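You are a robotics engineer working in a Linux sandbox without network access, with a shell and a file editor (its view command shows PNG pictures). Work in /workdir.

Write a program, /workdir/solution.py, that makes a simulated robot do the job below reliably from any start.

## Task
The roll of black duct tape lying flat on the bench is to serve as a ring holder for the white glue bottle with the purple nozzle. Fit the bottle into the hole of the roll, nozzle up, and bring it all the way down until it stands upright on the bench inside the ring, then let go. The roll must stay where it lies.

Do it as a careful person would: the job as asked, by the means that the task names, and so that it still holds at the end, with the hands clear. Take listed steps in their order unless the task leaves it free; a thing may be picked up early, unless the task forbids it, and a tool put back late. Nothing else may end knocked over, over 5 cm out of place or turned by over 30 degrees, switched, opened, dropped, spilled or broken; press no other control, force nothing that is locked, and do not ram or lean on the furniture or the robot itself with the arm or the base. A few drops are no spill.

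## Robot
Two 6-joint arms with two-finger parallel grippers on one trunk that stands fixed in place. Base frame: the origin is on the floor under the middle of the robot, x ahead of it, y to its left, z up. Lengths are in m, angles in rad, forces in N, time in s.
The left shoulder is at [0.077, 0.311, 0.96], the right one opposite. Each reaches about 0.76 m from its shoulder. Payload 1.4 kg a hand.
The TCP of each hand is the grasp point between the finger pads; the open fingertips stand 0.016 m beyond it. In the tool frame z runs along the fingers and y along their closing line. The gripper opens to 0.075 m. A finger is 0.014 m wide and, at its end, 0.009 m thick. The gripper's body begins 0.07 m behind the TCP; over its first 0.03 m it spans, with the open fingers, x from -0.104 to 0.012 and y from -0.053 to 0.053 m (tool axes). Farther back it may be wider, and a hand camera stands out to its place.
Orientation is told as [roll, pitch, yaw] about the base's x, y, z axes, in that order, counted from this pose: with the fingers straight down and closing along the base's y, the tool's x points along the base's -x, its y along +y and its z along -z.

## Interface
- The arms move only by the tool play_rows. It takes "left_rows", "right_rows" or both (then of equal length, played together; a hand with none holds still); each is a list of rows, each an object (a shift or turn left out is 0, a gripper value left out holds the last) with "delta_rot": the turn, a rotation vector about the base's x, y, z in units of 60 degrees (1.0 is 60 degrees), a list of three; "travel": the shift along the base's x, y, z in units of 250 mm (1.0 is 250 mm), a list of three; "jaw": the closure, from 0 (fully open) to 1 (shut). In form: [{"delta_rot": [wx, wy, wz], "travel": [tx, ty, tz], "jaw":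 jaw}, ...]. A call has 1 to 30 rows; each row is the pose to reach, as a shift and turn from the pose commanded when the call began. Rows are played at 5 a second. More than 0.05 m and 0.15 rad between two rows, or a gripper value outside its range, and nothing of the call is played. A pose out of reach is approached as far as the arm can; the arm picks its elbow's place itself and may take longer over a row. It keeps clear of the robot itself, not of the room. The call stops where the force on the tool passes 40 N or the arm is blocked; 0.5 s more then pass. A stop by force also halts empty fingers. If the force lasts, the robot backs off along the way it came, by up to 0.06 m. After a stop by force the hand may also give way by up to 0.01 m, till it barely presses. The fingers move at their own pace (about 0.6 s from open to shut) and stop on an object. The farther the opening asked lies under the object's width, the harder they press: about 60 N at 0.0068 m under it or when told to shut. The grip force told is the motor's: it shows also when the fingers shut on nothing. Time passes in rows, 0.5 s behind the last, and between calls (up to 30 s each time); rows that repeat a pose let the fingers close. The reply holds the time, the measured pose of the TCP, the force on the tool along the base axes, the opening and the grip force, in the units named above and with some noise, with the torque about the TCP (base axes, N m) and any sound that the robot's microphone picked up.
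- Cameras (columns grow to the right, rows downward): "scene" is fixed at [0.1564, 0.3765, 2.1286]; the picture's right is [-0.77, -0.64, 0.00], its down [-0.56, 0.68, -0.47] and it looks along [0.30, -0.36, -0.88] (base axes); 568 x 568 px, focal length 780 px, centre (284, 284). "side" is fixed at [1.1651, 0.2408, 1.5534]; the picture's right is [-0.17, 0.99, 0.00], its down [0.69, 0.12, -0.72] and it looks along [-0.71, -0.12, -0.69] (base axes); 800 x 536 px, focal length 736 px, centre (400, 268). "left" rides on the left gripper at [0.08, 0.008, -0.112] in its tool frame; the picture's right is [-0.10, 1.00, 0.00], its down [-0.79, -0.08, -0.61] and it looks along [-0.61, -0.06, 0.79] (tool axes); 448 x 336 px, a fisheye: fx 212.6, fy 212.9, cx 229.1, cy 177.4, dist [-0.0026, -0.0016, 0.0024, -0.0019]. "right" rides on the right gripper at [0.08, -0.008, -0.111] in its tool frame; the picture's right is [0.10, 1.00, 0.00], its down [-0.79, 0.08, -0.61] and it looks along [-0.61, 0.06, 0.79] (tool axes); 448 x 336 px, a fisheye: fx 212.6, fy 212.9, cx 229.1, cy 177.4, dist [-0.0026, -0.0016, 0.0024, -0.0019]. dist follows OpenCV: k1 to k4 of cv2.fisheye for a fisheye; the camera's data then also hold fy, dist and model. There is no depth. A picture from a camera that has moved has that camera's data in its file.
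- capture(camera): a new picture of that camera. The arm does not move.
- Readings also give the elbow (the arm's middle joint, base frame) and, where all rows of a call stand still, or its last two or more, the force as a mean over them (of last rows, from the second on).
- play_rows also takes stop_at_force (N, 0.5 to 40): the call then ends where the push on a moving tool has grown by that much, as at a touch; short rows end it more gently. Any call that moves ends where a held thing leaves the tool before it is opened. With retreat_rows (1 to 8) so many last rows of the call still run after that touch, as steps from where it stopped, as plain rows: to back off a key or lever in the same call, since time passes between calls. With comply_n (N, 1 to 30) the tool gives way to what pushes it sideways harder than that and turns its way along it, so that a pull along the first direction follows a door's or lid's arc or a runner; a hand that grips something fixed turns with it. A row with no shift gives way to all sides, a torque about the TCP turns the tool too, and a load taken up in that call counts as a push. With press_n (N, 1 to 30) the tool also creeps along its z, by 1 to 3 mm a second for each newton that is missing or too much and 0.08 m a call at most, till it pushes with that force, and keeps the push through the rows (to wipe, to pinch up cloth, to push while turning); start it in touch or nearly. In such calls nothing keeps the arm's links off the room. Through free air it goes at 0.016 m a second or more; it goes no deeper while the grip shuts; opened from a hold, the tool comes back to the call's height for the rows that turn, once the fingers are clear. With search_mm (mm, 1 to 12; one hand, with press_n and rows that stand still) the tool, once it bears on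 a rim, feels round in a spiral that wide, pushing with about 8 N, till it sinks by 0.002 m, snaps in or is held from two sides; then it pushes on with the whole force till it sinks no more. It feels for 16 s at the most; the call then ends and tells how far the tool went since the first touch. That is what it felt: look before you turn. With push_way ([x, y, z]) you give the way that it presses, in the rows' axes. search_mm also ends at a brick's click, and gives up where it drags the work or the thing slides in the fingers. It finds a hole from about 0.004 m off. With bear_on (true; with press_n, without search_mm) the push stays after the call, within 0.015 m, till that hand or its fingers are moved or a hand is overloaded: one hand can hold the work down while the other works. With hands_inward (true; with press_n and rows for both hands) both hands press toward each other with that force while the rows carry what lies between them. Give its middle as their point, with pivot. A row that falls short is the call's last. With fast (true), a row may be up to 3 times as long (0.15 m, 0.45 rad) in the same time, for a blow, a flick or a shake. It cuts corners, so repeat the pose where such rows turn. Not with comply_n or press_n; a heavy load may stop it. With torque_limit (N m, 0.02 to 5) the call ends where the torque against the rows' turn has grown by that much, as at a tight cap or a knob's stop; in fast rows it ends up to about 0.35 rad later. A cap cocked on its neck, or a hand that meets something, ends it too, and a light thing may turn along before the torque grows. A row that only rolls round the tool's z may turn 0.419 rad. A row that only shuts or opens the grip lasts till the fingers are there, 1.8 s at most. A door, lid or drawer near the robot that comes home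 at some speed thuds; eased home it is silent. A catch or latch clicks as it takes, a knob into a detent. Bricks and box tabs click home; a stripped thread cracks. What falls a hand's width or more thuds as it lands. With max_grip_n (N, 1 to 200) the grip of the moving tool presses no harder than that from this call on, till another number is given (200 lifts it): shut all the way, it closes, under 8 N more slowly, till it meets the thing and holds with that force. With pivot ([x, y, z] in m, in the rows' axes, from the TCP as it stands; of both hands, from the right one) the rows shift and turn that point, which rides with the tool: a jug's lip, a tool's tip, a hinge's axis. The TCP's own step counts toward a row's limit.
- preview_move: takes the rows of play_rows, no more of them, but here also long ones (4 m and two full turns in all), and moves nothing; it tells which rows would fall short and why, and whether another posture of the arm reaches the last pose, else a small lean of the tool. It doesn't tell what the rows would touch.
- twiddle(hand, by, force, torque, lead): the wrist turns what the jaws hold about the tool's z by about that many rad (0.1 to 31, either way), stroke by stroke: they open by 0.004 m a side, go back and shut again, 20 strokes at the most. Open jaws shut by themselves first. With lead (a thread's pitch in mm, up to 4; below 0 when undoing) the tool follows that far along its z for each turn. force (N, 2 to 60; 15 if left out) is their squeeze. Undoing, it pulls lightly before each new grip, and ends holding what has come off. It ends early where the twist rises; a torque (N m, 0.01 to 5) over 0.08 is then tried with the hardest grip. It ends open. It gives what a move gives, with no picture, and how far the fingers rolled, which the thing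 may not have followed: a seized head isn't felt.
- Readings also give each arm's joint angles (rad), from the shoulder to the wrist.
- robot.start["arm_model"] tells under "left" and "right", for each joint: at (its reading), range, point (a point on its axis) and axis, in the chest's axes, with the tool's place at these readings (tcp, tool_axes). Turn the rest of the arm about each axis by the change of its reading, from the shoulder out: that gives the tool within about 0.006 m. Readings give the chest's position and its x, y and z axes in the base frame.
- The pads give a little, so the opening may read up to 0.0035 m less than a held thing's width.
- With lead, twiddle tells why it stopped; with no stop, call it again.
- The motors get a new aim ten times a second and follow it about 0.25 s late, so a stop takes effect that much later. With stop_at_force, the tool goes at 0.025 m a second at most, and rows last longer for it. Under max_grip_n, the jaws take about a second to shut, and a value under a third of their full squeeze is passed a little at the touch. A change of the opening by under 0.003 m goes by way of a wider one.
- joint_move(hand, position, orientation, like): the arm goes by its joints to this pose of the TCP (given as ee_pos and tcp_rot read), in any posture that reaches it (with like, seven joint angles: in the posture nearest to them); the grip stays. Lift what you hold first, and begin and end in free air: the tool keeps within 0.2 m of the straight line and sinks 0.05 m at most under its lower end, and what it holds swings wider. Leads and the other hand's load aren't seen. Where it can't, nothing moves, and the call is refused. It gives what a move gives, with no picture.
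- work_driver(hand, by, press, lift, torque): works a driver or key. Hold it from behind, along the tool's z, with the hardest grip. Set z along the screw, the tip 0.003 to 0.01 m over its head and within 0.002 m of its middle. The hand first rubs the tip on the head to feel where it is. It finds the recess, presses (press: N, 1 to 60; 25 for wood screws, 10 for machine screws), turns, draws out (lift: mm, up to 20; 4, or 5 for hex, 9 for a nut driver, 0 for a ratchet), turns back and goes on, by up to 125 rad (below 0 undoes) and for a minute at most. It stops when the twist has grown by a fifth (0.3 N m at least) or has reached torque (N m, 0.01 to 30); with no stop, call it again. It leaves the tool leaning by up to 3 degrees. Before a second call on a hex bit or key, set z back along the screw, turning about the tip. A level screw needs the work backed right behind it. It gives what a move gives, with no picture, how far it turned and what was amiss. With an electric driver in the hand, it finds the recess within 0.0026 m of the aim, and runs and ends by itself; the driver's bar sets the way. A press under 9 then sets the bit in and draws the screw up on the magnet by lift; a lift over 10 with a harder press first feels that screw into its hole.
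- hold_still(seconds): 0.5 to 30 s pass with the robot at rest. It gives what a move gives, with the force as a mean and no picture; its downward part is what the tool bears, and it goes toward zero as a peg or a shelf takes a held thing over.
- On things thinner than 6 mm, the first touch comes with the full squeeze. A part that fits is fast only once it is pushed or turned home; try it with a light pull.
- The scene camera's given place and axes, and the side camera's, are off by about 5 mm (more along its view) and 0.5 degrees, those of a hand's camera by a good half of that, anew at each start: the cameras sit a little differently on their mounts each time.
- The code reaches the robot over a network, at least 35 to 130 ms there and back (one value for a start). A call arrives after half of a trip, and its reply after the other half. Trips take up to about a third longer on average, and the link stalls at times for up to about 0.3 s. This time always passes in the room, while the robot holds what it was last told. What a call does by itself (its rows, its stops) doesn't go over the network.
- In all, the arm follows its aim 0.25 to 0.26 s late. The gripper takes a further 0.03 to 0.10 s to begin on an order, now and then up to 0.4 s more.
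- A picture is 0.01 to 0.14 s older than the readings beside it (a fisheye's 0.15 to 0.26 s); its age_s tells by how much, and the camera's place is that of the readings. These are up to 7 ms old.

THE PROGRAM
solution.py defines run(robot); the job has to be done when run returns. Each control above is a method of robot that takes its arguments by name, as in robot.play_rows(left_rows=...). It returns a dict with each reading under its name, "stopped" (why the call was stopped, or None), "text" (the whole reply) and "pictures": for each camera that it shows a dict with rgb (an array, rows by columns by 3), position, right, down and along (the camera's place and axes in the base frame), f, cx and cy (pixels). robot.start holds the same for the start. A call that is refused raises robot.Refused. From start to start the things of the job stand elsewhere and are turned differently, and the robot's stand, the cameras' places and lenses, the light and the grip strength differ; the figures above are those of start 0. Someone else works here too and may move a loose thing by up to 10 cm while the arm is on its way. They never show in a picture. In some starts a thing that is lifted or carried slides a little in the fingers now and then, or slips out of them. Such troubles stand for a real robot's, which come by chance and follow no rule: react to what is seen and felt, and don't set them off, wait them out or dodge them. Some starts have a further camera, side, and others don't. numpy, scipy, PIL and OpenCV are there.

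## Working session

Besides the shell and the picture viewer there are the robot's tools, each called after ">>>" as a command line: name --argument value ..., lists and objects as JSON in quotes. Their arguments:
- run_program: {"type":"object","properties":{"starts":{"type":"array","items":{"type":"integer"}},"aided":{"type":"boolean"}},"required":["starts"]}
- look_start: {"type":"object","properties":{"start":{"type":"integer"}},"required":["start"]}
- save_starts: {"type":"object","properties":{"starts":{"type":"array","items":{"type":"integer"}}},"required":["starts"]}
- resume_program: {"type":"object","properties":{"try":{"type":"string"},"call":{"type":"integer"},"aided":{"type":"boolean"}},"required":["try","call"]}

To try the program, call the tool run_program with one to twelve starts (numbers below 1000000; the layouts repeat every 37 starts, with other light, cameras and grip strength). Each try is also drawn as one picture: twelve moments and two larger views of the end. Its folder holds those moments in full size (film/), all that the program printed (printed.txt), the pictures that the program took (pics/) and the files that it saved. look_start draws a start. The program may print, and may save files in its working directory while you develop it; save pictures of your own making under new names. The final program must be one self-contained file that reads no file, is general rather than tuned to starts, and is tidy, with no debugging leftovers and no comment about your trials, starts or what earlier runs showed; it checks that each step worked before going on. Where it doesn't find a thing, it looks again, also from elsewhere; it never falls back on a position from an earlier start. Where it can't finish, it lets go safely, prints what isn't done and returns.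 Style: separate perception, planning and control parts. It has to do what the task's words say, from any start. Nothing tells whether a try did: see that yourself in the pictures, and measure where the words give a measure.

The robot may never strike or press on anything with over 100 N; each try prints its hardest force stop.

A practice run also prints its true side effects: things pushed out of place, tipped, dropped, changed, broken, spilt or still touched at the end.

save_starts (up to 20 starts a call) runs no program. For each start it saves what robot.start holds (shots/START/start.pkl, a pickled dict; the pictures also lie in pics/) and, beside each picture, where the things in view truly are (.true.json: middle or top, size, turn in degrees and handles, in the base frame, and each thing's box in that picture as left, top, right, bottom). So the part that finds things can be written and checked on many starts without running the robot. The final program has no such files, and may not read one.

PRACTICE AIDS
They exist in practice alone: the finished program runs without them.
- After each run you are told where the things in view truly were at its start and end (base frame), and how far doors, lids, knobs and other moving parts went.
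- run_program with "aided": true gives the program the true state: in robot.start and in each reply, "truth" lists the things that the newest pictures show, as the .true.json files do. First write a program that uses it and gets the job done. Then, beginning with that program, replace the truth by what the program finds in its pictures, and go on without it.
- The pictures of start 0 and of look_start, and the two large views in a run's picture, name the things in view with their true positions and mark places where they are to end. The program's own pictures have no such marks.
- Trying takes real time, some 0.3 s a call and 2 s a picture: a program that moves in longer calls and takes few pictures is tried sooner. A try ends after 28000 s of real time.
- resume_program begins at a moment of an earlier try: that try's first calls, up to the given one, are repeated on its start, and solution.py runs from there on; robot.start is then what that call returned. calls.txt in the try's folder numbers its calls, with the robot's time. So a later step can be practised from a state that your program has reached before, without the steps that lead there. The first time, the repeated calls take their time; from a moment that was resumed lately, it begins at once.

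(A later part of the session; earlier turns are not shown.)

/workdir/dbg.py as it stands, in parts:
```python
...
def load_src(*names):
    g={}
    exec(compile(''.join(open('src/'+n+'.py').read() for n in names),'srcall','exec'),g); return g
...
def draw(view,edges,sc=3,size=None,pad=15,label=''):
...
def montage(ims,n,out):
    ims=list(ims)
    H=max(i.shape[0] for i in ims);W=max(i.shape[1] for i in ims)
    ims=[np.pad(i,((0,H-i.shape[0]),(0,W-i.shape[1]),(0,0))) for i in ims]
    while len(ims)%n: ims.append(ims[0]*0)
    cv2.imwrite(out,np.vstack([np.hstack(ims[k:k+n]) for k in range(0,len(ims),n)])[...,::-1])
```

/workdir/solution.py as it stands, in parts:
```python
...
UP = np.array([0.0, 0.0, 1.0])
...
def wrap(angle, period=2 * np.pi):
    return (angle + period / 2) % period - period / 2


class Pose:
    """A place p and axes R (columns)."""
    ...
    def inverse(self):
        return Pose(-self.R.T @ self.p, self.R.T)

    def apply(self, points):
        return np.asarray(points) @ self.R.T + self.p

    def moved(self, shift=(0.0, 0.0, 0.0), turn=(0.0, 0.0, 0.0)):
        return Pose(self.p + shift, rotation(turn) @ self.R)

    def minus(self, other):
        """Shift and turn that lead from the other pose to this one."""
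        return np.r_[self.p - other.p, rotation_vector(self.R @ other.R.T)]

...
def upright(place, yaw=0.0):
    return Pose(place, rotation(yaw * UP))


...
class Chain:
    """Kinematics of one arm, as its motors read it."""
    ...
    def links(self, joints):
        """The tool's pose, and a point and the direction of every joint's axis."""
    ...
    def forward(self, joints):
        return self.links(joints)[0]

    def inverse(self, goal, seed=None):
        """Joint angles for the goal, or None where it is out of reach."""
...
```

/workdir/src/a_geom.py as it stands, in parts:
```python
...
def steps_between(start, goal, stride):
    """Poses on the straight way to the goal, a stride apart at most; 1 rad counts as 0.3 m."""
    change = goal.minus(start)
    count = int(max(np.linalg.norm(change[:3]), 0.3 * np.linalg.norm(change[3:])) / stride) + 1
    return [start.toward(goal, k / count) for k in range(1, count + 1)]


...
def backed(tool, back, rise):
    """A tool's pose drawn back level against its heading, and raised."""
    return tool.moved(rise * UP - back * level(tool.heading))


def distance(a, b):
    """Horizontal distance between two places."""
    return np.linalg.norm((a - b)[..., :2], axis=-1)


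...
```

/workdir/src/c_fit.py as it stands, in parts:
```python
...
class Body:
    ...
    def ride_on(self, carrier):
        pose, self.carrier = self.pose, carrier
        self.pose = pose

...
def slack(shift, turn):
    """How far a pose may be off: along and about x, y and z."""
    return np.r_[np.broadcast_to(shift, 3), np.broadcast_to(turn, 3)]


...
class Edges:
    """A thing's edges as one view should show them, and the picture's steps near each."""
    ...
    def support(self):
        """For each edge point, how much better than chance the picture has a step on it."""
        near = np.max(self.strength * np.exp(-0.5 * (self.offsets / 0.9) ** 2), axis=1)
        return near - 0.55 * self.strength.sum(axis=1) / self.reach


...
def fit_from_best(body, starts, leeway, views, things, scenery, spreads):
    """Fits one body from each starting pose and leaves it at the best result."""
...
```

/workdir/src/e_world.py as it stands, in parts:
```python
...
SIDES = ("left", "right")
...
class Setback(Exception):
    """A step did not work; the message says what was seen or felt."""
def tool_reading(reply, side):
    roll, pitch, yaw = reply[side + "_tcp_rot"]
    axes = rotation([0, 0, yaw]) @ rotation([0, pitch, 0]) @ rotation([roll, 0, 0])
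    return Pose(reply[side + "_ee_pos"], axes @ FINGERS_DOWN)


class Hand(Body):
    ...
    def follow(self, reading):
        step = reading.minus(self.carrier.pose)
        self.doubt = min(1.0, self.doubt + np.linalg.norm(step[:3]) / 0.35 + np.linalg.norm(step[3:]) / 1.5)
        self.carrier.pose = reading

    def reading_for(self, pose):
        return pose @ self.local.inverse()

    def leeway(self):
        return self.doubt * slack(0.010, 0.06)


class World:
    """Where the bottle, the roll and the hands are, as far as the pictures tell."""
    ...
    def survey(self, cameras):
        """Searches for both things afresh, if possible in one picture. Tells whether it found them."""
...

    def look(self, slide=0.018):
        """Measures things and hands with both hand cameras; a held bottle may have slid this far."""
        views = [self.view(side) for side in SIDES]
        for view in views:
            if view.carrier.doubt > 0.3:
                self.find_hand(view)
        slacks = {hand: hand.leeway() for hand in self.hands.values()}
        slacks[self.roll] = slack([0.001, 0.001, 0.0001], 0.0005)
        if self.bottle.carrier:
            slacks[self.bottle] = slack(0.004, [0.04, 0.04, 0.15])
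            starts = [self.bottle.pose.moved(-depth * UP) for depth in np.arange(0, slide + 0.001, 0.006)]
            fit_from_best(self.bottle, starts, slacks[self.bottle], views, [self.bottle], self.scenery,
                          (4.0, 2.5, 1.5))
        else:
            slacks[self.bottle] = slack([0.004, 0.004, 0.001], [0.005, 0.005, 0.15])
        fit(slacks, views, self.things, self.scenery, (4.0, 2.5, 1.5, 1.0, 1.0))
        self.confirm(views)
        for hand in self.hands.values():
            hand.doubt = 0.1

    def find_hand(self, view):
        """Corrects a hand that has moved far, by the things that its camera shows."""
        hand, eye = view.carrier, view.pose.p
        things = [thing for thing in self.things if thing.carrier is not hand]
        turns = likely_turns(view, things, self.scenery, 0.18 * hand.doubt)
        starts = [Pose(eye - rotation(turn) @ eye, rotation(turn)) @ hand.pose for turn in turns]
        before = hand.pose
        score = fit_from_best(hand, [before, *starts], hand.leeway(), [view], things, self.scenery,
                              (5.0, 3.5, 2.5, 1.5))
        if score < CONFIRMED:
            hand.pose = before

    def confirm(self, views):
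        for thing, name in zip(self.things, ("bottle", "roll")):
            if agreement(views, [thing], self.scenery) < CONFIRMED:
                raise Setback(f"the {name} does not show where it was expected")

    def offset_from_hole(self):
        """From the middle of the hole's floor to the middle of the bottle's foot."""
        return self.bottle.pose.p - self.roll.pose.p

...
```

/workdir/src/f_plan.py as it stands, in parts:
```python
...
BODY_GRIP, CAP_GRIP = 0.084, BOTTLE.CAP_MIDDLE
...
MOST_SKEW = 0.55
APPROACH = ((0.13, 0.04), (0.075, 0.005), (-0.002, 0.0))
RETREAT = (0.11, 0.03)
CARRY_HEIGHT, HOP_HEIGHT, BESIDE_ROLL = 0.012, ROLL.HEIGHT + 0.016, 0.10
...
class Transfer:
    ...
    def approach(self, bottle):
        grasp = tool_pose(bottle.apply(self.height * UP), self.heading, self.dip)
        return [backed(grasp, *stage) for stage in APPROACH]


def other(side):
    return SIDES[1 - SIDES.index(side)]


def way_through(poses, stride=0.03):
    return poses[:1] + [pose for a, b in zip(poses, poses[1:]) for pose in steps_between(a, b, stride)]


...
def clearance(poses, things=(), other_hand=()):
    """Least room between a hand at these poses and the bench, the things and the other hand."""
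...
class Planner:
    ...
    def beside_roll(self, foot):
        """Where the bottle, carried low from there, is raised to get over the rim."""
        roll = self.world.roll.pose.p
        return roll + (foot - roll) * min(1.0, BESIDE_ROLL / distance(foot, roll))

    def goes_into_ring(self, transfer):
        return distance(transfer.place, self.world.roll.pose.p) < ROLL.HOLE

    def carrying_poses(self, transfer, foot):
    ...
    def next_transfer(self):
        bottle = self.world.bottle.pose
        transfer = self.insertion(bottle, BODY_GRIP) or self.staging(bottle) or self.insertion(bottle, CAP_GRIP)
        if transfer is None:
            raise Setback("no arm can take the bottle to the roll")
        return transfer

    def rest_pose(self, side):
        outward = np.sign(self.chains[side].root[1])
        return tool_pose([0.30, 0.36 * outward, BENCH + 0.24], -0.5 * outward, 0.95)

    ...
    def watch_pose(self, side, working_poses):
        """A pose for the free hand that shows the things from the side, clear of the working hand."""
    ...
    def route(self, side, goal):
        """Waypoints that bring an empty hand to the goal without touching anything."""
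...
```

```bash
cd /workdir && sed -i 's/^APPROACH = ((0.13, 0.04)/APPROACH = ((0.13, 0.07)/' src/f_plan.py && python - <<'E'
s=open('src/e_world.py').read()
old=s[s.index("    def look(self"):s.index("    def find_hand")]
s=s.replace(old,'''    def look(self, slide=None):
        """Measures the things and the hands with both hand cameras.

        The bottle is taken to stand on the bench, unless slide says how far it may have sunk.
        """
        views = [self.view(side) for side in SIDES]
        for view in views:
            if view.carrier.doubt > 0.3:
                self.find_hand(view)
        slacks = {hand: hand.leeway() for hand in self.hands.values()}
        slacks[self.roll] = slack([0.001, 0.001, 0.0001], 0.0005)
        slacks[self.bottle] = slack([0.004, 0.004, 0.0005], [0.003, 0.003, 0.15])
        if slide is not None:
            slacks[self.bottle] = slack(0.004, [0.04, 0.04, 0.15])
            starts = [self.bottle.pose.moved(-depth * UP) for depth in np.arange(0, slide + 0.001, 0.006)]
            fit_from_best(self.bottle, starts, slacks[self.bottle], views, [self.bottle], self.scenery,
                          (4.0, 2.5, 1.5))
        fit(slacks, views, self.things, self.scenery, (4.0, 2.5, 1.5, 1.0, 1.0))
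        self.confirm(views)
        for hand in self.hands.values():
            hand.doubt = 0.1

''')
old=s[s.index("    def offset_from_hole"):]
s=s.replace(old,'''    def off_centre(self):
        """How far the bottle's foot is, seen from above, from the middle of the hole."""
        return distance(self.bottle.pose.p, self.roll.pose.p)

    def bottle_stands(self):
        return abs(self.bottle.pose.p[2] - BENCH) < 0.005 and self.bottle.pose.tilt < 0.08

    def bottle_is_in_ring(self):
        return self.bottle_stands() and self.off_centre() < 0.016
''')
open('src/e_world.py','w').write(s)
E
cat > src/g_arm.py <<'E'


# ----------------------------------------------------------------------------
# Control: one arm
# ----------------------------------------------------------------------------

# Of each joint: N m per rad that it gives way, and the rad by which friction holds it back.
STIFFNESS = np.array([80.0, 80.0, 1.0, 80.0, 11.5, 11.5, 11.5])
FRICTION = np.array([0.003, 0.017, 0.0, 0.011, 0.008, 0.004, 0.004])
BOTTLE_WEIGHT, GRIP_FORCE, FORCE_ROWS = 3.2, 40, 30


class Arm:
    """Moves a hand along straight lines, aiming past the goal by what the soft joints lose."""

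    def __init__(self, robot, side, hand):
        self.robot, self.side, self.hand = robot, side, hand
        self.chain = Chain(robot.start, side)
        self.joints = self.aim = self.chain.home
        self.load = 0.0

    @property
    def opening(self):
        return self.hand.shape.opening

    def read(self, reply):
        self.hand.follow(tool_reading(reply, self.side))
        self.hand.shape.opening = reply[self.side + "_opening"]
        rough = np.array(reply[self.side + "_joint angles"])
        exact = self.chain.inverse(self.hand.carrier.pose, rough)
        self.joints = rough if exact is None else exact

    def play(self, aims, jaw=None, **options):
        """Sends joint aims as rows, each a shift and turn from the last aim of the call before."""
        for first in range(0, len(aims), FORCE_ROWS):
            part, origin, rows = aims[first:first + FORCE_ROWS], self.chain.forward(self.aim), []
            for aim in part:
                step = self.chain.forward(aim).minus(origin)
                rows.append({"travel": (step[:3] / 0.25).tolist(), "delta_rot": (step[3:] / (np.pi / 3)).tolist()})
                if jaw is not None:
                    rows[-1]["jaw"] = jaw
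            try:
                reply = self.robot.play_rows(**{self.side + "_rows": rows}, **options)
            except self.robot.Refused as refusal:
                raise Setback(f"the {self.side} arm refused a move: {refusal}") from refusal
            self.read(reply)
            self.aim = self.joints if reply["stopped"] else part[-1]
            if reply["stopped"]:
                raise Setback(f"the {self.side} arm was stopped: {reply['stopped']}")

    def sag(self, joints):
        tool, points, axes = self.chain.links(joints)
        return -self.load * np.cross(axes, tool.p - points)[:, 2] / STIFFNESS

    def move(self, *goals, stride=0.012):
        """Takes the true hand through the goals, a stride at most in each row."""
        way = way_through([self.hand.pose, *goals], stride)[1:]
        joints, aims = self.joints, [self.aim]
        for pose in way:
            ahead = self.chain.inverse(self.hand.reading_for(pose), joints)
            if ahead is None:
                raise Setback(f"the {self.side} arm cannot reach that far")
            turning = np.sign(ahead - joints) * (np.abs(ahead - joints) > 0.001 / len(way))
            aim = ahead - self.sag(ahead) + turning * FRICTION
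            rows = steps_between(self.chain.forward(aims[-1]), self.chain.forward(aim), 0.04)
            aims.extend(np.linspace(aims[-1], aim, len(rows) + 1)[1:])
            joints = ahead
        self.play(aims[1:] + aims[-1:])

    def bear(self, load):
        """From the next move on, allows for this weight in the hand."""
        self.load = load
        self.hand.doubt = min(1.0, self.hand.doubt + 0.15)

    def shut(self):
        self.play([self.aim] * 4, jaw=1.0, max_grip_n=GRIP_FORCE)

    def open(self):
        self.play([self.aim] * 3, jaw=0.0)
E
sed -i 's/BOTTLE_WEIGHT, GRIP_FORCE, FORCE_ROWS = 3.2, 40, 30/BOTTLE_WEIGHT, GRIP_FORCE = 3.05, 40\nROWS_PER_CALL = 30/; s/FORCE_ROWS/ROWS_PER_CALL/g' src/g_arm.py
cat > src/h_job.py <<'E'


# ----------------------------------------------------------------------------
# Control: the job
# ----------------------------------------------------------------------------

ATTEMPTS = 8
GRIP_WIDTHS = {BODY_GRIP: (0.037, 0.054), CAP_GRIP: (0.025, 0.033)}
SMALL_SLIDE, LONG_SLIDE = 0.018, 0.12


class Job:
    def __init__(self, robot):
        self.world = World(robot)
        self.planner = Planner(robot.start, self.world)
        self.arms = {side: Arm(robot, side, self.world.hands[side]) for side in SIDES}
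        self.bottle, self.roll = self.world.things
        self.worker = None
        self.grip_width = 0.0
        self.safe_place = None

    def run(self):
        for _ in range(ATTEMPTS):
            try:
                self.find_things()
                self.bring_bottle_into_ring()
            except Setback as setback:
                print("Setback:", setback)
                self.let_go()
            else:
                self.rest()
                print("Done: the bottle stands upright on the bench inside the roll.")
                return
        print("Not done: the bottle does not stand inside the roll.")

    def find_things(self):
        if self.world.survey(self.world.fixed_cameras):
            return
        for outlook in (self.planner.rest_pose, self.planner.overlook_pose):
            for side in SIDES:
                self.travel(side, outlook(side))
            if self.world.survey([*self.world.fixed_cameras, *SIDES]):
                return
        raise Setback("no camera shows both the roll and the bottle standing")

    def bring_bottle_into_ring(self):
        for _ in range(3):
            if self.world.bottle_is_in_ring():
                return
            self.do_transfer(self.planner.next_transfer())
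        if not self.world.bottle_is_in_ring():
            raise Setback("the bottle is still outside the ring")

    def do_transfer(self, transfer):
        watcher, foot = other(transfer.side), self.bottle.pose.p
        carrying = self.planner.carrying_poses(transfer, foot)
        self.travel(watcher, self.planner.watch_pose(watcher, transfer.approach(self.bottle.pose) + carrying))
        self.pick_up(transfer)
        if self.planner.goes_into_ring(transfer):
            self.carry_low(self.planner.beside_roll(self.bottle.pose.p * [1, 1, 0] + BENCH * UP),
                           transfer.last_heading)
            self.watch_closely(watcher, carrying[1:])
            self.insert()
        else:
            self.carry_low(transfer.place, transfer.last_heading)
        self.set_down()
        self.world.look(SMALL_SLIDE)
        if not self.world.bottle_stands():
            raise Setback("the bottle has not come down on the bench")
        self.release()
        self.world.look(slide=0.0)
        if not self.world.bottle_stands():
            raise Setback("the bottle does not stand upright after letting go")
        self.bottle.pose = upright([*self.bottle.pose.p[:2], BENCH], self.bottle.pose.yaw)

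    def travel(self, side, goal):
        self.arms[side].move(*self.planner.route(side, goal), stride=0.035)

    def watch_closely(self, side, working_poses):
        pose, roll = self.planner.watch_pose(side, working_poses), self.roll.pose.p
        if distance(pose.p, roll) < distance(self.world.hands[side].pose.p, roll) - 0.05:
            self.travel(side, pose)

    def pick_up(self, transfer):
        """Closes in on the bottle, looking at each stage, grips it and lifts it a little."""
        self.travel(transfer.side, transfer.approach(self.bottle.pose)[0])
        arm = self.worker = self.arms[transfer.side]
        planned = self.bottle.pose
        for stage in (1, 2, 2):
            self.world.look()
            change = self.bottle.pose.minus(planned)
            if np.linalg.norm(change[:3]) > 0.025 or abs(change[5]) > 0.3:
                raise Setback("the bottle does not stand as it did when the grip was planned")
            goal = transfer.approach(self.bottle.pose)[stage]
            if np.linalg.norm(goal.p - arm.hand.pose.p) > 0.003:
                arm.move(goal)
        self.safe_place = self.bottle.pose.p
        arm.shut()
        narrowest, widest = GRIP_WIDTHS[transfer.height]
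        if not narrowest < arm.opening < widest:
            raise Setback(f"the fingers closed to {arm.opening:.3f} m, which does not fit the grip")
        if transfer.height == BODY_GRIP:
            squared = wrap(arm.hand.pose.heading - self.bottle.pose.yaw, np.pi)
            self.bottle.pose = self.bottle.pose.moved(turn=0.5 * squared * UP)
        self.bottle.ride_on(arm.hand)
        self.grip_width = arm.opening
        arm.bear(BOTTLE_WEIGHT)
        self.steer(self.bottle.pose.p + CARRY_HEIGHT * UP, stride=0.004)
        self.world.look(SMALL_SLIDE)

    def steer(self, foot, heading=None, stride=0.01):
        """Brings the held bottle upright to a place, in short moves, feeling the hold after each."""
        arm = self.worker
        turn = 0.0 if heading is None else wrap(heading - arm.hand.pose.heading)
        goal = upright(foot, self.bottle.pose.yaw + turn) @ self.bottle.local.inverse()
        for pose in steps_between(arm.hand.pose, goal, 0.025):
            arm.move(pose, stride=stride)
            if abs(arm.opening - self.grip_width) > 0.0025:
                raise Setback(f"the grip closed from {self.grip_width:.3f} m to {arm.opening:.3f} m")
            if arm.hand.pose.p[2] > pose.p[2] + 0.015:
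                raise Setback("the hand is higher than it would be with the bottle hanging in it")

    def carry_low(self, place, heading):
        """Carries the bottle just above the bench, looking on the way."""
        start, first_heading = self.bottle.pose.p, self.worker.hand.pose.heading
        legs = 1 + int(distance(start, place) / 0.08)
        for share in np.arange(1, legs + 1) / legs:
            self.safe_place = np.r_[(start + share * (place - start))[:2], BENCH]
            self.steer(self.safe_place + CARRY_HEIGHT * UP, first_heading + share * wrap(heading - first_heading))
            self.world.look(SMALL_SLIDE)

    def insert(self):
        """Raises the bottle over the rim, centres it on the hole and lowers it in."""
        self.steer(self.safe_place + HOP_HEIGHT * UP)
        self.world.look(SMALL_SLIDE)
        if self.bottle.pose.p[2] < BENCH + HOP_HEIGHT - 0.005:
            self.steer(self.safe_place + HOP_HEIGHT * UP)
        for tolerance in (0.0015, 0.0015, 0.002, 0.0025, 0.003):
            self.steer(self.roll.pose.p + HOP_HEIGHT * UP)
            self.world.look(SMALL_SLIDE)
            if self.world.off_centre() < tolerance:
                break
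        else:
            raise Setback("the bottle does not come to hang over the middle of the hole")
        for height in (ROLL.HEIGHT - 0.010, 0.015):
            self.steer(self.roll.pose.p + height * UP, stride=0.006)
            self.world.look(SMALL_SLIDE)
            if self.bottle.pose.p[2] > BENCH + max(height + 0.008, ROLL.HEIGHT - 0.003):
                raise Setback("the bottle has not gone into the hole")
        self.steer(self.roll.pose.p + 0.005 * UP, stride=0.006)

    def set_down(self):
        """Lowers the hand until it no longer follows because the bottle rests on something."""
        arm = self.worker
        goal, heights = arm.hand.pose, [arm.hand.pose.p[2]]
        while len(heights) < 3 or heights[-3] - heights[-1] > 0.003:
            goal = goal.moved(-0.005 * UP)
            if clearance([goal]) < 0:
                break
            arm.move(goal)
            heights.append(arm.hand.pose.p[2])

    def release(self):
        """Takes the pull off the arm, opens the fingers and draws the hand back."""
        arm = self.worker
        if arm.load:
            arm.bear(0.0)
            arm.move(arm.hand.pose)
        self.bottle.ride_on(None)
        arm.open()
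        arm.move(backed(arm.hand.pose, *RETREAT))
        self.worker = None

    def let_go(self):
        """After a setback: puts a held bottle down where it can stand, and clears the hands."""
        steps = [self.rest]
        if self.worker:
            steps.insert(0, self.release)
        if self.bottle.carrier and self.worker.opening > 0.004:
            steps[:0] = [lambda: self.world.look(LONG_SLIDE), self.bring_to_safety, self.set_down]
        for step in steps:
            try:
                step()
            except Setback as setback:
                print("While letting go:", setback)

    def bring_to_safety(self):
        """Takes a bottle that hangs or leans in the fingers upright over free bench, or into the hole."""
        self.grip_width, foot = self.worker.opening, self.bottle.pose.p
        if self.world.bottle_stands():
            return
        if self.world.off_centre() < 0.012 and foot[2] < BENCH + ROLL.HEIGHT - 0.005:
            foot = self.roll.pose.p
        elif self.world.off_centre() < BESIDE_ROLL - 0.012 and foot[2] > BENCH + 0.5 * ROLL.HEIGHT:
            height = max(foot[2] - BENCH, HOP_HEIGHT)
            self.steer(np.r_[foot[:2], BENCH + height])
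            self.steer(self.safe_place + height * UP)
            foot = self.safe_place
        self.steer(np.r_[foot[:2], BENCH + 0.008])

    def rest(self):
        for side in SIDES:
            self.travel(side, self.planner.rest_pose(side))


def run(robot):
    Job(robot).run()
E
cat > src/z_debug.py <<'E'


# ---- debug tail (not part of the final program)
import pickle, time as _time
_D = dict(looks=[], truth={}, t=0.0, pics={}, f=None)
def _say(*a):
    print(f"{_D['t']:6.1f}", *a, file=_D['f'], flush=True)
class _Spy:
    def __init__(self, r):
        self.r, self.start, self.Refused = r, r.start, r.Refused; self.note(r.start)
    def note(self, x):
        for t in x.get('truth', []) or []: _D['truth'][t['name']] = t
        _D['t'] = x.get('t', _D['t']); _D['pics'].update(x.get('pictures') or {})
        if x.get('heard'): _say('HEARD', x['heard'])
        return x
    def __getattr__(self, n):
        return lambda **k: self.note(getattr(self.r, n)(**k))
def _state(w):
    P = lambda p: (p.p, p.R)
    return dict(hands={s: (P(h.carrier.pose), P(h.local), P(h.mount), h.doubt, h.shape.opening) for s, h in w.hands.items()},
                bottle=P(w.bottle.pose), roll=P(w.roll.pose), held=[s for s, h in w.hands.items() if w.bottle.carrier is h])
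def _tr():
    b, r = _D['truth'].get('glue bottle'), _D['truth'].get('duct tape roll')
    return b, r
_look, _confirm = World.look, World.confirm
def _c(self, views):
    ag = []
    for v in views:
        for t in self.things:
            s = Edges(v, t, self.scenery).support(); ag.append(f"{s.sum() / (len(s) + 10):.2f}/{len(s)}")
    b, r = _tr(); e = ''
    if b and r:
        c = self.bottle.pose.apply(0.0875 * UP) - self.roll.pose.apply(0.025 * UP)
        e = f"err {np.round(1000 * (c - (np.array(b['centre']) - r['centre'])), 1)} yaw {np.degrees(wrap(self.bottle.pose.yaw - np.radians(b['yaw']))):.0f} tilt {np.degrees(self.bottle.pose.tilt):.1f}/{b['tilt']}"
    ch = ''
    for s, h in self.hands.items():
        d = h.local.minus(Pose(*_D['before']['hands'][s][1])); ch += f" {s[0]}:d{h.doubt:.2f} {1000 * np.linalg.norm(d[:3]):.1f}mm {np.degrees(np.linalg.norm(d[3:])):.1f}"
    _say(f"look{len(_D['looks'])}", ' '.join(ag), 'off', np.round(1000 * (self.bottle.pose.p - self.roll.pose.p), 1), e, ch)
    _confirm(self, views)
def _l(self, *a, **k):
    _D['before'] = _state(self)
    try:
        return _look(self, *a, **k)
    finally:
        _D['looks'].append(dict(before=_D['before'], after=_state(self), args=(a, k), pics={s: _D['pics'][s] for s in SIDES}, truth=_tr(), t=_D['t']))
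World.look, World.confirm = _l, _c
def _wrap(name):
    f = getattr(Job, name)
    def g(self, *a, **k):
        x = ''
        if name == 'do_transfer':
            T = a[0]; x = f"{T.side} h{T.height} dip{np.degrees(T.dip):.0f} {np.degrees(T.heading):.0f}>{np.degrees(T.last_heading):.0f}"
            print(x)
        _say(name, x)
        try:
            return f(self, *a, **k)
        except Setback as e:
            _say(' !', name, e); raise
        finally:
            b, r = _tr()
            if name in ('pick_up', 'set_down', 'release', 'bring_to_safety', 'find_things') and b and r: _say('   true', b['centre'], b['yaw'], b['tilt'], r['centre'], 'op', [a.opening for a in self.arms.values()])
    setattr(Job, name, g)
for _n in ('find_things', 'do_transfer', 'pick_up', 'insert', 'set_down', 'release', 'let_go', 'bring_to_safety'): _wrap(_n)
def run(robot):
    np.set_printoptions(suppress=True)
    _D['f'] = open('trace.txt', 'w')
    spy = _Spy(robot)
    if NO_SIDE: spy.start = dict(robot.start, pictures={k: v for k, v in robot.start['pictures'].items() if k != 'side'})
    try:
        Job(spy).run()
    finally:
        pickle.dump(_D['looks'], open('looks.pkl', 'wb'))
NO_SIDE = True
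E
cat > build.sh <<'E'
#!/bin/bash
cd /workdir
cat src/{a_geom,b_shapes,c_fit,d_find,e_world,f_plan,g_arm,h_job}.py > solution.py
[ "$1" = dbg ] && cat src/z_debug.py >> solution.py
python -c "import ast;ast.parse(open('solution.py').read())" && wc -l solution.py
E
chmod +x build.sh; ./build.sh dbg
```

```text
1283 solution.py
```

>>> run_program --starts '[27,26,24,1]' --aided true

```text
start 27: the program ran to its end; ended at 68 s after 56 calls; force stops 0; side effects: none; picture: runs/008_start27/film.png
truly, at the start (base frame, m): glue bottle middle [0.586, 0.121, 0.887], turned 24.0 degrees; strand board bench top middle [1.067, -0.4, 0.791], turned -90.0 degrees; duct tape roll middle [0.605, -0.053, 0.825], turned -52.0 degrees; pliers handle middle [0.654, -0.27, 0.809], turned to 0.0 degrees (shut 0.0, open 28.0)
truly, at the end (base frame, m): glue bottle middle [0.612, -0.051, 0.887], turned 21.0 degrees; strand board bench top middle [1.067, -0.4, 0.791], turned -90.0 degrees; duct tape roll middle [0.608, -0.052, 0.825], turned -52.0 degrees; oil dish middle [0.205, -0.575, 0.82], turned -90.0 degrees; paint brush middle [0.36, -0.63, 0.808], turned 94.0 degrees; pencil middle [0.425, -0.605, 0.804], turned -98.0 degrees; seam roller middle [0.619, -0.451, 0.812], turned -122.0 degrees; beeswax block middle [0.275, -0.69, 0.811], turned -78.0 degrees; roller wheel middle [0.658, -0.389, 0.816], turned to -0.2 degrees (shut 0.0, open 360.0); eraser middle [0.475, -0.68, 0.806], turned -65.0 degrees; pliers handle middle [0.654, -0.27, 0.809], turned to 0.0 degrees (shut 0.0, open 28.0); pliers middle [0.68, -0.273, 0.808], turned -121.0 degrees
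truly, parts that move: pliers handle turns from 0 (shut) to 28 (open) degrees: 0 at the start, 0 to 0 on the way, 0 at the end; roller wheel turns from 0 (shut) to 360 (open) degrees: -0.2 at the start, -0.2 to -0.2 on the way, -0.2 at the end
right h0.084 dip25 29>24
Done: the bottle stands upright on the bench inside the roll.

start 26: the program ran to its end; ended at 75 s after 61 calls; force stops 0; side effects: none; picture: runs/008_start26/film.png
truly, at the start (base frame, m): glue bottle middle [0.62, 0.055, 0.887], turned 155.0 degrees; strand board bench top middle [1.017, -0.4, 0.791], turned -90.0 degrees; duct tape roll middle [0.595, -0.086, 0.825], turned -52.0 degrees; pliers handle middle [0.604, -0.27, 0.809], turned to 0.0 degrees (shut 0.0, open 28.0); pliers middle [0.63, -0.273, 0.808], turned -121.0 degrees; roller wheel middle [0.608, -0.389, 0.816], turned to -0.2 degrees (shut 0.0, open 360.0); seam roller middle [0.569, -0.451, 0.812], turned -122.0 degrees
truly, at the end (base frame, m): glue bottle middle [0.601, -0.088, 0.887], turned 141.0 degrees; strand board bench top middle [1.017, -0.4, 0.791], turned -90.0 degrees; duct tape roll middle [0.597, -0.087, 0.825], turned -52.0 degrees; pencil middle [0.375, -0.605, 0.804], turned -98.0 degrees; oil dish middle [0.155, -0.575, 0.82], turned -90.0 degrees; paint brush middle [0.31, -0.63, 0.808], turned 94.0 degrees; seam roller middle [0.569, -0.451, 0.812], turned -122.0 degrees; roller wheel middle [0.608, -0.389, 0.816], turned to -0.2 degrees (shut 0.0, open 360.0); pliers handle middle [0.604, -0.27, 0.809], turned to 0.0 degrees (shut 0.0, open 28.0); pliers middle [0.63, -0.273, 0.808], turned -121.0 degrees; beeswax block middle [0.225, -0.69, 0.811], turned -78.0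 degrees; eraser middle [0.425, -0.68, 0.806], turned -65.0 degrees; tape measure middle [0.623, -0.559, 0.817], turned -21.0 degrees
truly, parts that move: pliers handle turns from 0 (shut) to 28 (open) degrees: 0 at the start, 0 to 0 on the way, 0 at the end; roller wheel turns from 0 (shut) to 360 (open) degrees: -0.2 at the start, -0.2 to -0.2 on the way, -0.2 at the end; tape release button slides from 0 (shut) to 3 (open) mm: -0 at the start, -0 to -0 on the way, -0 at the end
left h0.084 dip25 -24>-36
Done: the bottle stands upright on the bench inside the roll.

start 24: the program ran to its end; ended at 208 s after 103 calls; force stops 0; side effects: none; picture: runs/008_start24/film.png
truly, at the start (base frame, m): glue bottle middle [0.653, 0.151, 0.887], turned 22.0 degrees; strand board bench top middle [1.067, -0.45, 0.791], turned -90.0 degrees; duct tape roll middle [0.653, -0.15, 0.825], turned -52.0 degrees; pliers handle middle [0.654, -0.32, 0.809], turned to 0.0 degrees (shut 0.0, open 28.0)
truly, at the end (base frame, m): glue bottle middle [0.65, 0.151, 0.887], turned 20.0 degrees; strand board bench top middle [1.067, -0.45, 0.791], turned -90.0 degrees; duct tape roll middle [0.653, -0.15, 0.825], turned -52.0 degrees; oil dish middle [0.205, -0.625, 0.82], turned -90.0 degrees; pencil middle [0.425, -0.655, 0.804], turned -98.0 degrees; paint brush middle [0.36, -0.68, 0.808], turned 94.0 degrees; seam roller middle [0.619, -0.501, 0.812], turned -122.0 degrees; pliers handle middle [0.654, -0.32, 0.809], turned to 0.0 degrees (shut 0.0, open 28.0); roller wheel middle [0.658, -0.439, 0.816], turned to -0.2 degrees (shut 0.0, open 360.0); pliers middle [0.68, -0.323, 0.808], turned -121.0 degrees; beeswax block middle [0.275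, -0.74, 0.811], turned -78.0 degrees
truly, parts that move: pliers handle turns from 0 (shut) to 28 (open) degrees: 0 at the start, 0 to 0 on the way, 0 at the end; roller wheel turns from 0 (shut) to 360 (open) degrees: -0.2 at the start, -0.2 to -0.2 on the way, -0.2 at the end; measuring tape slides from 0 (shut) to 50 (open) mm: 44 at the start, 44 to 44 on the way, 44 at the end
left h0.141 dip25 -25>-14
Setback: the left arm was stopped: stopped in row 5 (left hand): the held thing left the tool; the commanded pose is now the measured one
right h0.084 dip20 37>14
Setback: the right arm cannot reach that far
right h0.084 dip20 37>14
Setback: the right arm cannot reach that far
right h0.084 dip20 37>14
Setback: the right arm cannot reach that far
right h0.084 dip20 37>14
Setback: the right arm cannot reach that far
right h0.084 dip20 37>14
Setback: the right arm cannot reach that far
right h0.084 dip20 37>14
Setback: the right arm cannot reach that far
right h0.084 dip20 37>14
Setback: the right arm cannot reach that far
Not done: the bottle does not stand inside the roll.

start 1: the program ran to its end; ended at 70 s after 60 calls; force stops 0; side effects: none; picture: runs/008_start1/film.png
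truly, at the start (base frame, m): glue bottle middle [0.749, -0.083, 0.887], turned -173.0 degrees; strand board bench top middle [1.067, -0.45, 0.791], turned -90.0 degrees; duct tape roll middle [0.627, -0.107, 0.825], turned -52.0 degrees
truly, at the end (base frame, m): glue bottle middle [0.631, -0.107, 0.887], turned -172.0 degrees; strand board bench top middle [1.067, -0.45, 0.791], turned -90.0 degrees; duct tape roll middle [0.627, -0.107, 0.825], turned -52.0 degrees; oil dish middle [0.205, -0.625, 0.82], turned -90.0 degrees; paint brush middle [0.36, -0.68, 0.808], turned 94.0 degrees; pencil middle [0.425, -0.655, 0.804], turned -98.0 degrees; seam roller middle [0.619, -0.501, 0.812], turned -122.0 degrees; pliers handle middle [0.654, -0.32, 0.809], turned to 0.0 degrees (shut 0.0, open 28.0); roller wheel middle [0.658, -0.439, 0.816], turned to -0.2 degrees (shut 0.0, open 360.0); beeswax block middle [0.275, -0.74, 0.811], turned -78.0 degrees
truly, parts that move: pliers handle turns from 0 (shut) to 28 (open) degrees: 0 at the start, 0 to 0 on the way, 0 at the end; roller wheel turns from 0 (shut) to 360 (open) degrees: -0.2 at the start, -0.2 to -0.2 on the way, -0.2 at the end
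right h0.141 dip15 17>18
Done: the bottle stands upright on the bench inside the roll.
```

```bash
cd /workdir && cat runs/008_start27/trace.txt runs/008_start26/trace.txt runs/008_start1/trace.txt; head -32 runs/008_start24/trace.txt
```

```text
   0.0 find_things 
   0.0    true [0.586, 0.121, 0.887] 24.0 0 [0.605, -0.053, 0.825] op [0.075, 0.0751]
   0.0 do_transfer right h0.084 dip25 29>24
   6.7 pick_up 
   9.7 look0 0.40/113 0.65/71 0.49/206 0.44/162 off [-18.4 174.7  -0. ] err [0.7 0.7 0.5] yaw 1 tilt 0.0/0  l:d1.00 11.6mm 2.0 r:d1.00 12.3mm 4.0
  14.1 look1 0.36/112 0.62/26 0.46/262 0.69/89 off [-19.3 175.8  -0. ] err [-0.2  1.7  0.5] yaw 2 tilt 0.1/0  l:d0.10 0.1mm 0.1 r:d0.41 4.7mm 0.9
  17.3 look2 0.32/75 0.58/60 0.50/254 0.41/19 off [-18.9 174.6  -0.1] err [0.1 0.5 0.4] yaw -0 tilt 0.1/0  l:d0.10 0.1mm 0.1 r:d0.34 2.5mm 1.1
  23.4 look3 0.34/83 0.61/62 0.48/230 0.45/24 off [-17.1 173.6   9.8] err [ 0.1  0.9 -1.7] yaw -0 tilt 0.6/0  l:d0.10 0.2mm 0.1 r:d0.34 5.2mm 0.7
  23.4    true [0.587, 0.119, 0.899] 26.0 0 [0.605, -0.053, 0.825] op [0.075, 0.0412]
  28.7 look4 0.29/99 0.56/48 0.51/229 0.68/103 off [-12.2  98.7  13.6] err [-0.8  0.9  0.1] yaw 1 tilt 0.3/1  l:d0.10 0.3mm 0.1 r:d0.37 3.3mm 0.5
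  31.6 insert 
  35.1 look5 0.33/77 0.67/72 0.50/232 0.45/150 off [-8.7 99.7 66.5] err [-0.1 -1.2  1. ] yaw 0 tilt 1.3/0  l:d0.68 11.1mm 2.0 r:d0.26 1.4mm 1.0
  42.1 look6 0.24/79 0.65/78 0.51/226 0.74/229 off [ 1.8 -2.  65.8] err [-0.9 -0.8  0.3] yaw 2 tilt 0.8/1  l:d0.10 0.3mm 0.1 r:d0.41 1.0mm 1.9
  44.5 look7 0.22/78 0.67/78 0.51/227 0.73/213 off [ 0.  -0.2 66.9] err [-0.4 -0.5  0.4] yaw 2 tilt 0.3/0  l:d0.10 0.3mm 0.1 r:d0.13 1.0mm 0.2
  48.0 look8 0.30/61 0.68/65 0.51/189 0.72/244 off [-1.4 -0.6 36.6] err [-0.1 -0.4  0.1] yaw 2 tilt 0.9/1  l:d0.10 0.2mm 0.1 r:d0.20 0.6mm 0.3
  50.6 look9 0.20/39 0.68/66 0.55/137 0.66/142 off [-1.3 -0.3 13.3] err [-1.4 -1.1 -0.2] yaw 3 tilt 0.8/0  l:d0.10 0.1mm 0.0 r:d0.17 0.7mm 0.3
  52.6 set_down 
  55.5    true [0.609, -0.051, 0.888] 21.0 2 [0.608, -0.052, 0.825] op [0.075, 0.0412]
  55.5 look10 0.06/25 0.65/64 0.52/109 0.45/150 off [ 0.4 -0.5 -0.6] err [-1.3 -1.6 -1.1] yaw 1 tilt 0.5/2  l:d0.10 0.5mm 0.2 r:d0.18 2.2mm 0.4
  55.5 release 
  61.4    true [0.612, -0.051, 0.887] 21.0 0 [0.608, -0.052, 0.825] op [0.075, 0.0751]
  61.4 look11 0.31/82 0.66/63 0.45/148 0.72/127 off [1.8 2.2 1.2] err [-1.4 -0.1  1.7] yaw 2 tilt 1.0/0  l:d0.10 0.3mm 0.1 r:d0.59 3.3mm 1.2
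   0.0 find_things 
   0.0    true [0.62, 0.055, 0.887] 155.0 0 [0.595, -0.086, 0.825] op [0.0752, 0.0751]
   0.0 do_transfer left h0.084 dip25 -24>-36
   7.0 pick_up 
  10.2 look0 0.58/189 0.70/100 0.48/138 0.55/194 off [ 24.1 142.1   0.2] err [-0.9  1.2  0.7] yaw -2 tilt 0.1/0  l:d1.00 18.4mm 4.9 r:d1.00 14.8mm 4.5
  15.2 look1 0.55/265 0.64/98 0.50/139 0.55/199 off [ 25.1 143.3   0.2] err [0.  2.6 0.7] yaw -2 tilt 0.2/0  l:d0.43 7.6mm 2.5 r:d0.10 0.3mm 0.1
  18.4 look2 0.54/268 0.63/150 0.32/104 0.53/195 off [ 24.8 142.4  -0.1] err [-0.2  1.6  0.4] yaw -2 tilt 0.2/0  l:d0.35 2.3mm 2.1 r:d0.10 0.3mm 0.1
  23.8 look3 0.47/254 0.70/155 0.38/107 0.53/203 off [ 25.4 140.7  15. ] err [-1.3  1.   0.5] yaw -1 tilt 1.2/0  l:d0.32 3.1mm 0.9 r:d0.10 0.1mm 0.1
  23.8    true [0.62, 0.054, 0.902] 155.0 0 [0.595, -0.086, 0.825] op [0.0411, 0.0751]
  29.3 look4 0.45/260 0.70/161 0.43/97 0.50/200 off [14.5 97.9 14.1] err [-1.3  0.6  0.6] yaw -1 tilt 0.2/0  l:d0.40 2.9mm 0.3 r:d0.10 0.2mm 0.1
  29.3 insert 
  34.3 look5 0.49/260 0.66/282 0.48/126 0.52/195 off [16.7 96.6 66.7] err [-1.   0.5  0.2] yaw -1 tilt 0.2/0  l:d0.27 3.4mm 0.6 r:d0.10 0.3mm 0.2
  41.2 look6 0.51/256 0.56/153 0.45/150 0.57/170 off [ 2.6  3.4 65.9] err [ 0.2 -0.9 -0.6] yaw -1 tilt 0.9/1  l:d0.40 3.0mm 1.1 r:d0.10 0.5mm 0.0
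  43.6 look7 0.51/253 0.58/188 0.49/152 0.59/154 off [-1.   2.3 61.6] err [ 0.1 -0.9  0.1] yaw -2 tilt 0.1/0  l:d0.13 1.1mm 0.1 r:d0.10 0.1mm 0.1
  46.0 look8 0.51/254 0.57/188 0.50/154 0.59/155 off [-2.5  1.8 61.5] err [-0.2 -0.6 -0. ] yaw -2 tilt 0.3/0  l:d0.11 0.7mm 0.2 r:d0.10 0.1mm 0.0
  48.3 look9 0.51/252 0.54/156 0.46/151 0.58/167 off [-1.6  1.  65.6] err [ 1.  -0.2  0.1] yaw -2 tilt 0.4/0  l:d0.12 0.5mm 0.1 r:d0.10 0.1mm 0.0
  52.3 look10 0.53/222 0.58/247 0.39/133 0.56/148 off [-1.8  1.8 40.6] err [ 0.2 -0.5  0.1] yaw -2 tilt 0.2/1  l:d0.18 1.3mm 0.4 r:d0.10 0.1mm 0.1
  56.3 look11 0.52/166 0.68/128 0.33/85 0.58/150 off [-2.   1.5 13.8] err [-0.6  0.3 -0.7] yaw -2 tilt 0.3/1  l:d0.18 0.7mm 0.2 r:d0.10 0.2mm 0.1
  58.8 set_down 
  61.9    true [0.598, -0.087, 0.888] 141.0 2 [0.597, -0.087, 0.825] op [0.0411, 0.0751]
  61.9 look12 0.47/138 0.68/148 0.31/80 0.54/146 off [ 2.5 -0.8  0.4] err [-0.9  0.4 -0.2] yaw -2 tilt 1.7/2  l:d0.18 1.9mm 0.2 r:d0.10 0.5mm 0.2
  61.9 release 
  68.3    true [0.601, -0.088, 0.887] 141.0 0 [0.597, -0.087, 0.825] op [0.0749, 0.0751]
  68.3 look13 0.54/142 0.72/128 0.47/117 0.59/144 off [ 1.7 -1.1  0.1] err [-1.3  0.2  0.6] yaw -3 tilt 0.6/0  l:d0.59 2.3mm 0.4 r:d0.10 0.3mm 0.1
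   0.0 find_things 
   0.0    true [0.749, -0.083, 0.887] -173.0 0 [0.627, -0.107, 0.825] op [0.075, 0.0752]
   0.0 do_transfer right h0.141 dip15 17>18
   7.8 pick_up 
  11.0 look0 0.62/115 0.51/212 0.47/139 0.00/0 off [123.8  23.2  -0. ] err [ 1.8 -0.8  0.5] yaw -1 tilt 0.0/0  l:d1.00 11.6mm 1.7 r:d1.00 17.8mm 2.7
  14.7 look1 0.63/123 0.50/214 0.45/195 0.62/182 off [123.2  23.4   0. ] err [ 1.2 -0.5  0.5] yaw -0 tilt 0.0/0  l:d0.10 0.2mm 0.1 r:d0.35 7.2mm 2.4
  17.8 look2 0.63/118 0.52/212 0.45/237 0.00/0 off [123.4  23.3   0. ] err [ 1.4 -0.6  0.5] yaw -1 tilt 0.1/0  l:d0.10 0.1mm 0.1 r:d0.36 4.3mm 1.1
  24.4 look3 0.65/114 0.52/208 0.43/213 0.00/0 off [123.7  23.3  11.6] err [ 2.1 -0.5  0.1] yaw -0 tilt 0.6/1  l:d0.10 0.1mm 0.1 r:d0.33 3.0mm 0.5
  24.4    true [0.749, -0.084, 0.899] -173.0 1 [0.627, -0.107, 0.825] op [0.075, 0.0287]
  27.8 look4 0.63/129 0.52/214 0.43/213 0.00/0 off [97.7 15.7 11. ] err [ 1.3  0.4 -0.5] yaw -0 tilt 0.5/0  l:d0.10 0.1mm 0.1 r:d0.20 0.3mm 0.3
  27.8 insert 
  32.4 look5 0.58/113 0.52/213 0.46/211 0.00/0 off [97.6 17.8 65.3] err [ 0.8 -1.  -1.2] yaw -0 tilt 0.2/0  l:d0.10 0.0mm 0.0 r:d0.28 0.9mm 0.3
  38.7 look6 0.61/162 0.53/203 0.42/215 0.00/0 off [-1.8 -2.1 69.5] err [ 0.3 -0.4 -0. ] yaw 0 tilt 0.2/0  l:d0.10 0.2mm 0.1 r:d0.40 2.5mm 0.5
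  40.5 look7 0.60/162 0.55/191 0.41/214 0.00/0 off [-0.3 -2.6 67.3] err [ 0.  -0.5 -0.2] yaw 0 tilt 0.4/1  l:d0.10 0.2mm 0.0 r:d0.12 0.9mm 0.1
  42.8 look8 0.61/162 0.59/178 0.42/213 0.00/0 off [-1.6 -1.7 63.9] err [ 0.9 -0.4 -0.6] yaw 0 tilt 0.4/0  l:d0.10 0.1mm 0.0 r:d0.12 0.1mm 0.0
  44.8 look9 0.60/157 0.58/180 0.42/213 0.00/0 off [-1.  -0.7 64.7] err [0.1 0.3 0.2] yaw 0 tilt 0.0/0  l:d0.10 0.1mm 0.0 r:d0.11 0.5mm 0.1
  48.4 look10 0.62/139 0.49/168 0.43/216 0.32/6 off [-0.9 -1.2 38.6] err [0.1 0.2 0. ] yaw 0 tilt 0.3/0  l:d0.10 0.1mm 0.0 r:d0.18 0.4mm 0.3
  51.0 look11 0.55/90 0.57/166 0.44/213 0.58/96 off [-3.2  0.3 13.1] err [-0.4  0.2 -0.5] yaw -0 tilt 1.1/0  l:d0.10 0.2mm 0.0 r:d0.18 0.9mm 0.5
  53.0 set_down 
  56.2    true [0.629, -0.107, 0.888] -172.0 1 [0.627, -0.107, 0.825] op [0.075, 0.0287]
  56.2 look12 0.54/82 0.58/166 0.42/207 0.57/162 off [ 2.4  0.1 -0.4] err [-0.2  0.1 -0.9] yaw -1 tilt 0.4/1  l:d0.10 0.2mm 0.1 r:d0.19 1.0mm 0.2
  56.2 release 
  62.6    true [0.631, -0.107, 0.887] -172.0 0 [0.627, -0.107, 0.825] op [0.075, 0.075]
  62.6 look13 0.58/120 0.59/162 0.45/152 0.57/129 off [ 3.3 -0.5 -0.1] err [-0.6  0.3  0.4] yaw -1 tilt 0.5/0  l:d0.10 0.1mm 0.1 r:d0.59 2.1mm 0.4
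   0.0 find_things 
   0.0    true [0.653, 0.151, 0.887] 22.0 0 [0.653, -0.15, 0.825] op [0.0748, 0.0749]
   0.0 do_transfer left h0.141 dip25 -25>-14
  10.4 pick_up 
  13.5 look0 0.47/150 0.51/104 0.55/50 0.53/188 off [ -4.7 303.2   0. ] err [-4.7  2.2  0.5] yaw 1 tilt 0.0/0  l:d1.00 20.9mm 3.3 r:d1.00 11.8mm 1.3
  17.6 look1 0.49/256 0.67/84 0.52/50 0.54/188 off [ -4.6 303.5   0.2] err [-4.6  2.6  0.7] yaw 0 tilt 0.1/0  l:d0.43 5.7mm 0.4 r:d0.10 0.1mm 0.0
  21.1 look2 0.45/229 0.65/96 0.54/50 0.53/194 off [ -4.5 304.3   0. ] err [-4.4  3.4  0.5] yaw 0 tilt 0.0/0  l:d0.34 3.1mm 0.4 r:d0.10 0.2mm 0.0
  29.0  ! pick_up the left arm was stopped: stopped in row 5 (left hand): the held thing left the tool; the commanded pose is now the measured one
  29.0    true [0.65, 0.151, 0.887] 20.0 0 [0.653, -0.15, 0.825] op [0.0, 0.0749]
  29.0  ! do_transfer the left arm was stopped: stopped in row 5 (left hand): the held thing left the tool; the commanded pose is now the measured one
  29.0 let_go 
  29.0 release 
  34.7    true [0.65, 0.151, 0.887] 20.0 0 [0.653, -0.15, 0.825] op [0.0746, 0.0749]
  39.7 find_things 
  39.7    true [0.65, 0.151, 0.887] 20.0 0 [0.653, -0.15, 0.825] op [0.0746, 0.0749]
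  39.7 do_transfer right h0.084 dip20 37>14
  45.5 pick_up 
  49.1 look3 0.43/153 0.65/64 0.51/207 0.00/0 off [ -8.1 304.9   0. ] err [-5.1  3.9  0.5] yaw 2 tilt 0.0/0  l:d1.00 15.1mm 4.0 r:d1.00 9.6mm 1.2
  53.4 look4 0.41/153 0.55/36 0.48/270 0.00/0 off [ -8.6 305.    0.1] err [-5.5  4.1  0.6] yaw 2 tilt 0.1/0  l:d0.10 0.0mm 0.0 r:d0.38 1.0mm 0.3
  53.4  ! pick_up the right arm cannot reach that far
  53.4    true [0.65, 0.151, 0.887] 20.0 0 [0.653, -0.15, 0.825] op [0.0746, 0.0749]
  53.4  ! do_transfer the right arm cannot reach that far
  53.4 let_go 
  53.4 release 
  58.3    true [0.65, 0.151, 0.887] 20.0 0 [0.653, -0.15, 0.825] op [0.0746, 0.0749]
  64.0 find_things 
  64.0    true [0.65, 0.151, 0.887] 20.0 0 [0.653, -0.15, 0.825] op [0.0746, 0.0749]
  64.0 do_transfer right h0.084 dip20 37>14
  69.5 pick_up 
  73.2 look5 0.45/151 0.65/64 0.50/211 0.00/0 off [ -8.1 304.3   0.1] err [-5.1  3.4  0.6] yaw 2 tilt 0.0/0  l:d1.00 15.0mm 4.0 r:d1.00 9.6mm 1.4
  77.7 look6 0.46/148 0.55/32 0.47/267 0.00/0 off [ -8.4 304.8   0.1] err [-5.5  3.8  0.6] yaw 2 tilt 0.1/0  l:d0.10 0.1mm 0.1 r:d0.37 0.9mm 0.9
  77.7  ! pick_up the right arm cannot reach that far
```

```bash
cd /workdir && cat > rep.py <<'E'
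from dbg import *
import sys,time
G=load_src('a_geom','b_shapes','c_fit','d_find','e_world'); globals().update(G)
S0=pickle.load(open('shots/0/start.pkl','rb'))
class Fake:
    start=S0
    def __init__(s,pics): s.pics=pics
    def capture(s,camera): return {'pictures':{camera:s.pics[camera]}}
def world(L,which='before'):
    W=World(Fake(L['pics'])); st=L[which]
    for s,(rd,loc,mount,doubt,op) in st['hands'].items():
        h=W.hands[s]; h.carrier.pose=Pose(*rd); h.local=Pose(*loc); h.mount=Pose(*mount); h.doubt=doubt; h.shape.opening=op
    W.bottle.pose=Pose(*st['bottle']); W.roll.pose=Pose(*st['roll'])
    if st['held']: W.bottle.ride_on(W.hands[st['held'][0]])
    return W
def looks(run): return pickle.load(open(f'runs/{run}/looks.pkl','rb'))
def overlay(W,label='',size=(400,380),crop=True):
    out=[]
    for s in SIDES:
        v=W.view(s); out.append(draw(v,[Edges(v,t,W.scenery) for t in W.things],3,size,pad=15 if crop else 500,label=label+s[0]))
    return out
if __name__=='__main__':
    ims=[]
    for a in sys.argv[1:]:
        run,idx=a.split(':'); L=looks(run)
        for i in idx.split(','): ims+=overlay(world(L[int(i)],'after'),f'{run[9:]}.{i}')
    montage(ims,4,'v/a.png')
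E
python rep.py 008_start27:0,2,7,10 008_start26:2,11
```

```text
(no output)
```

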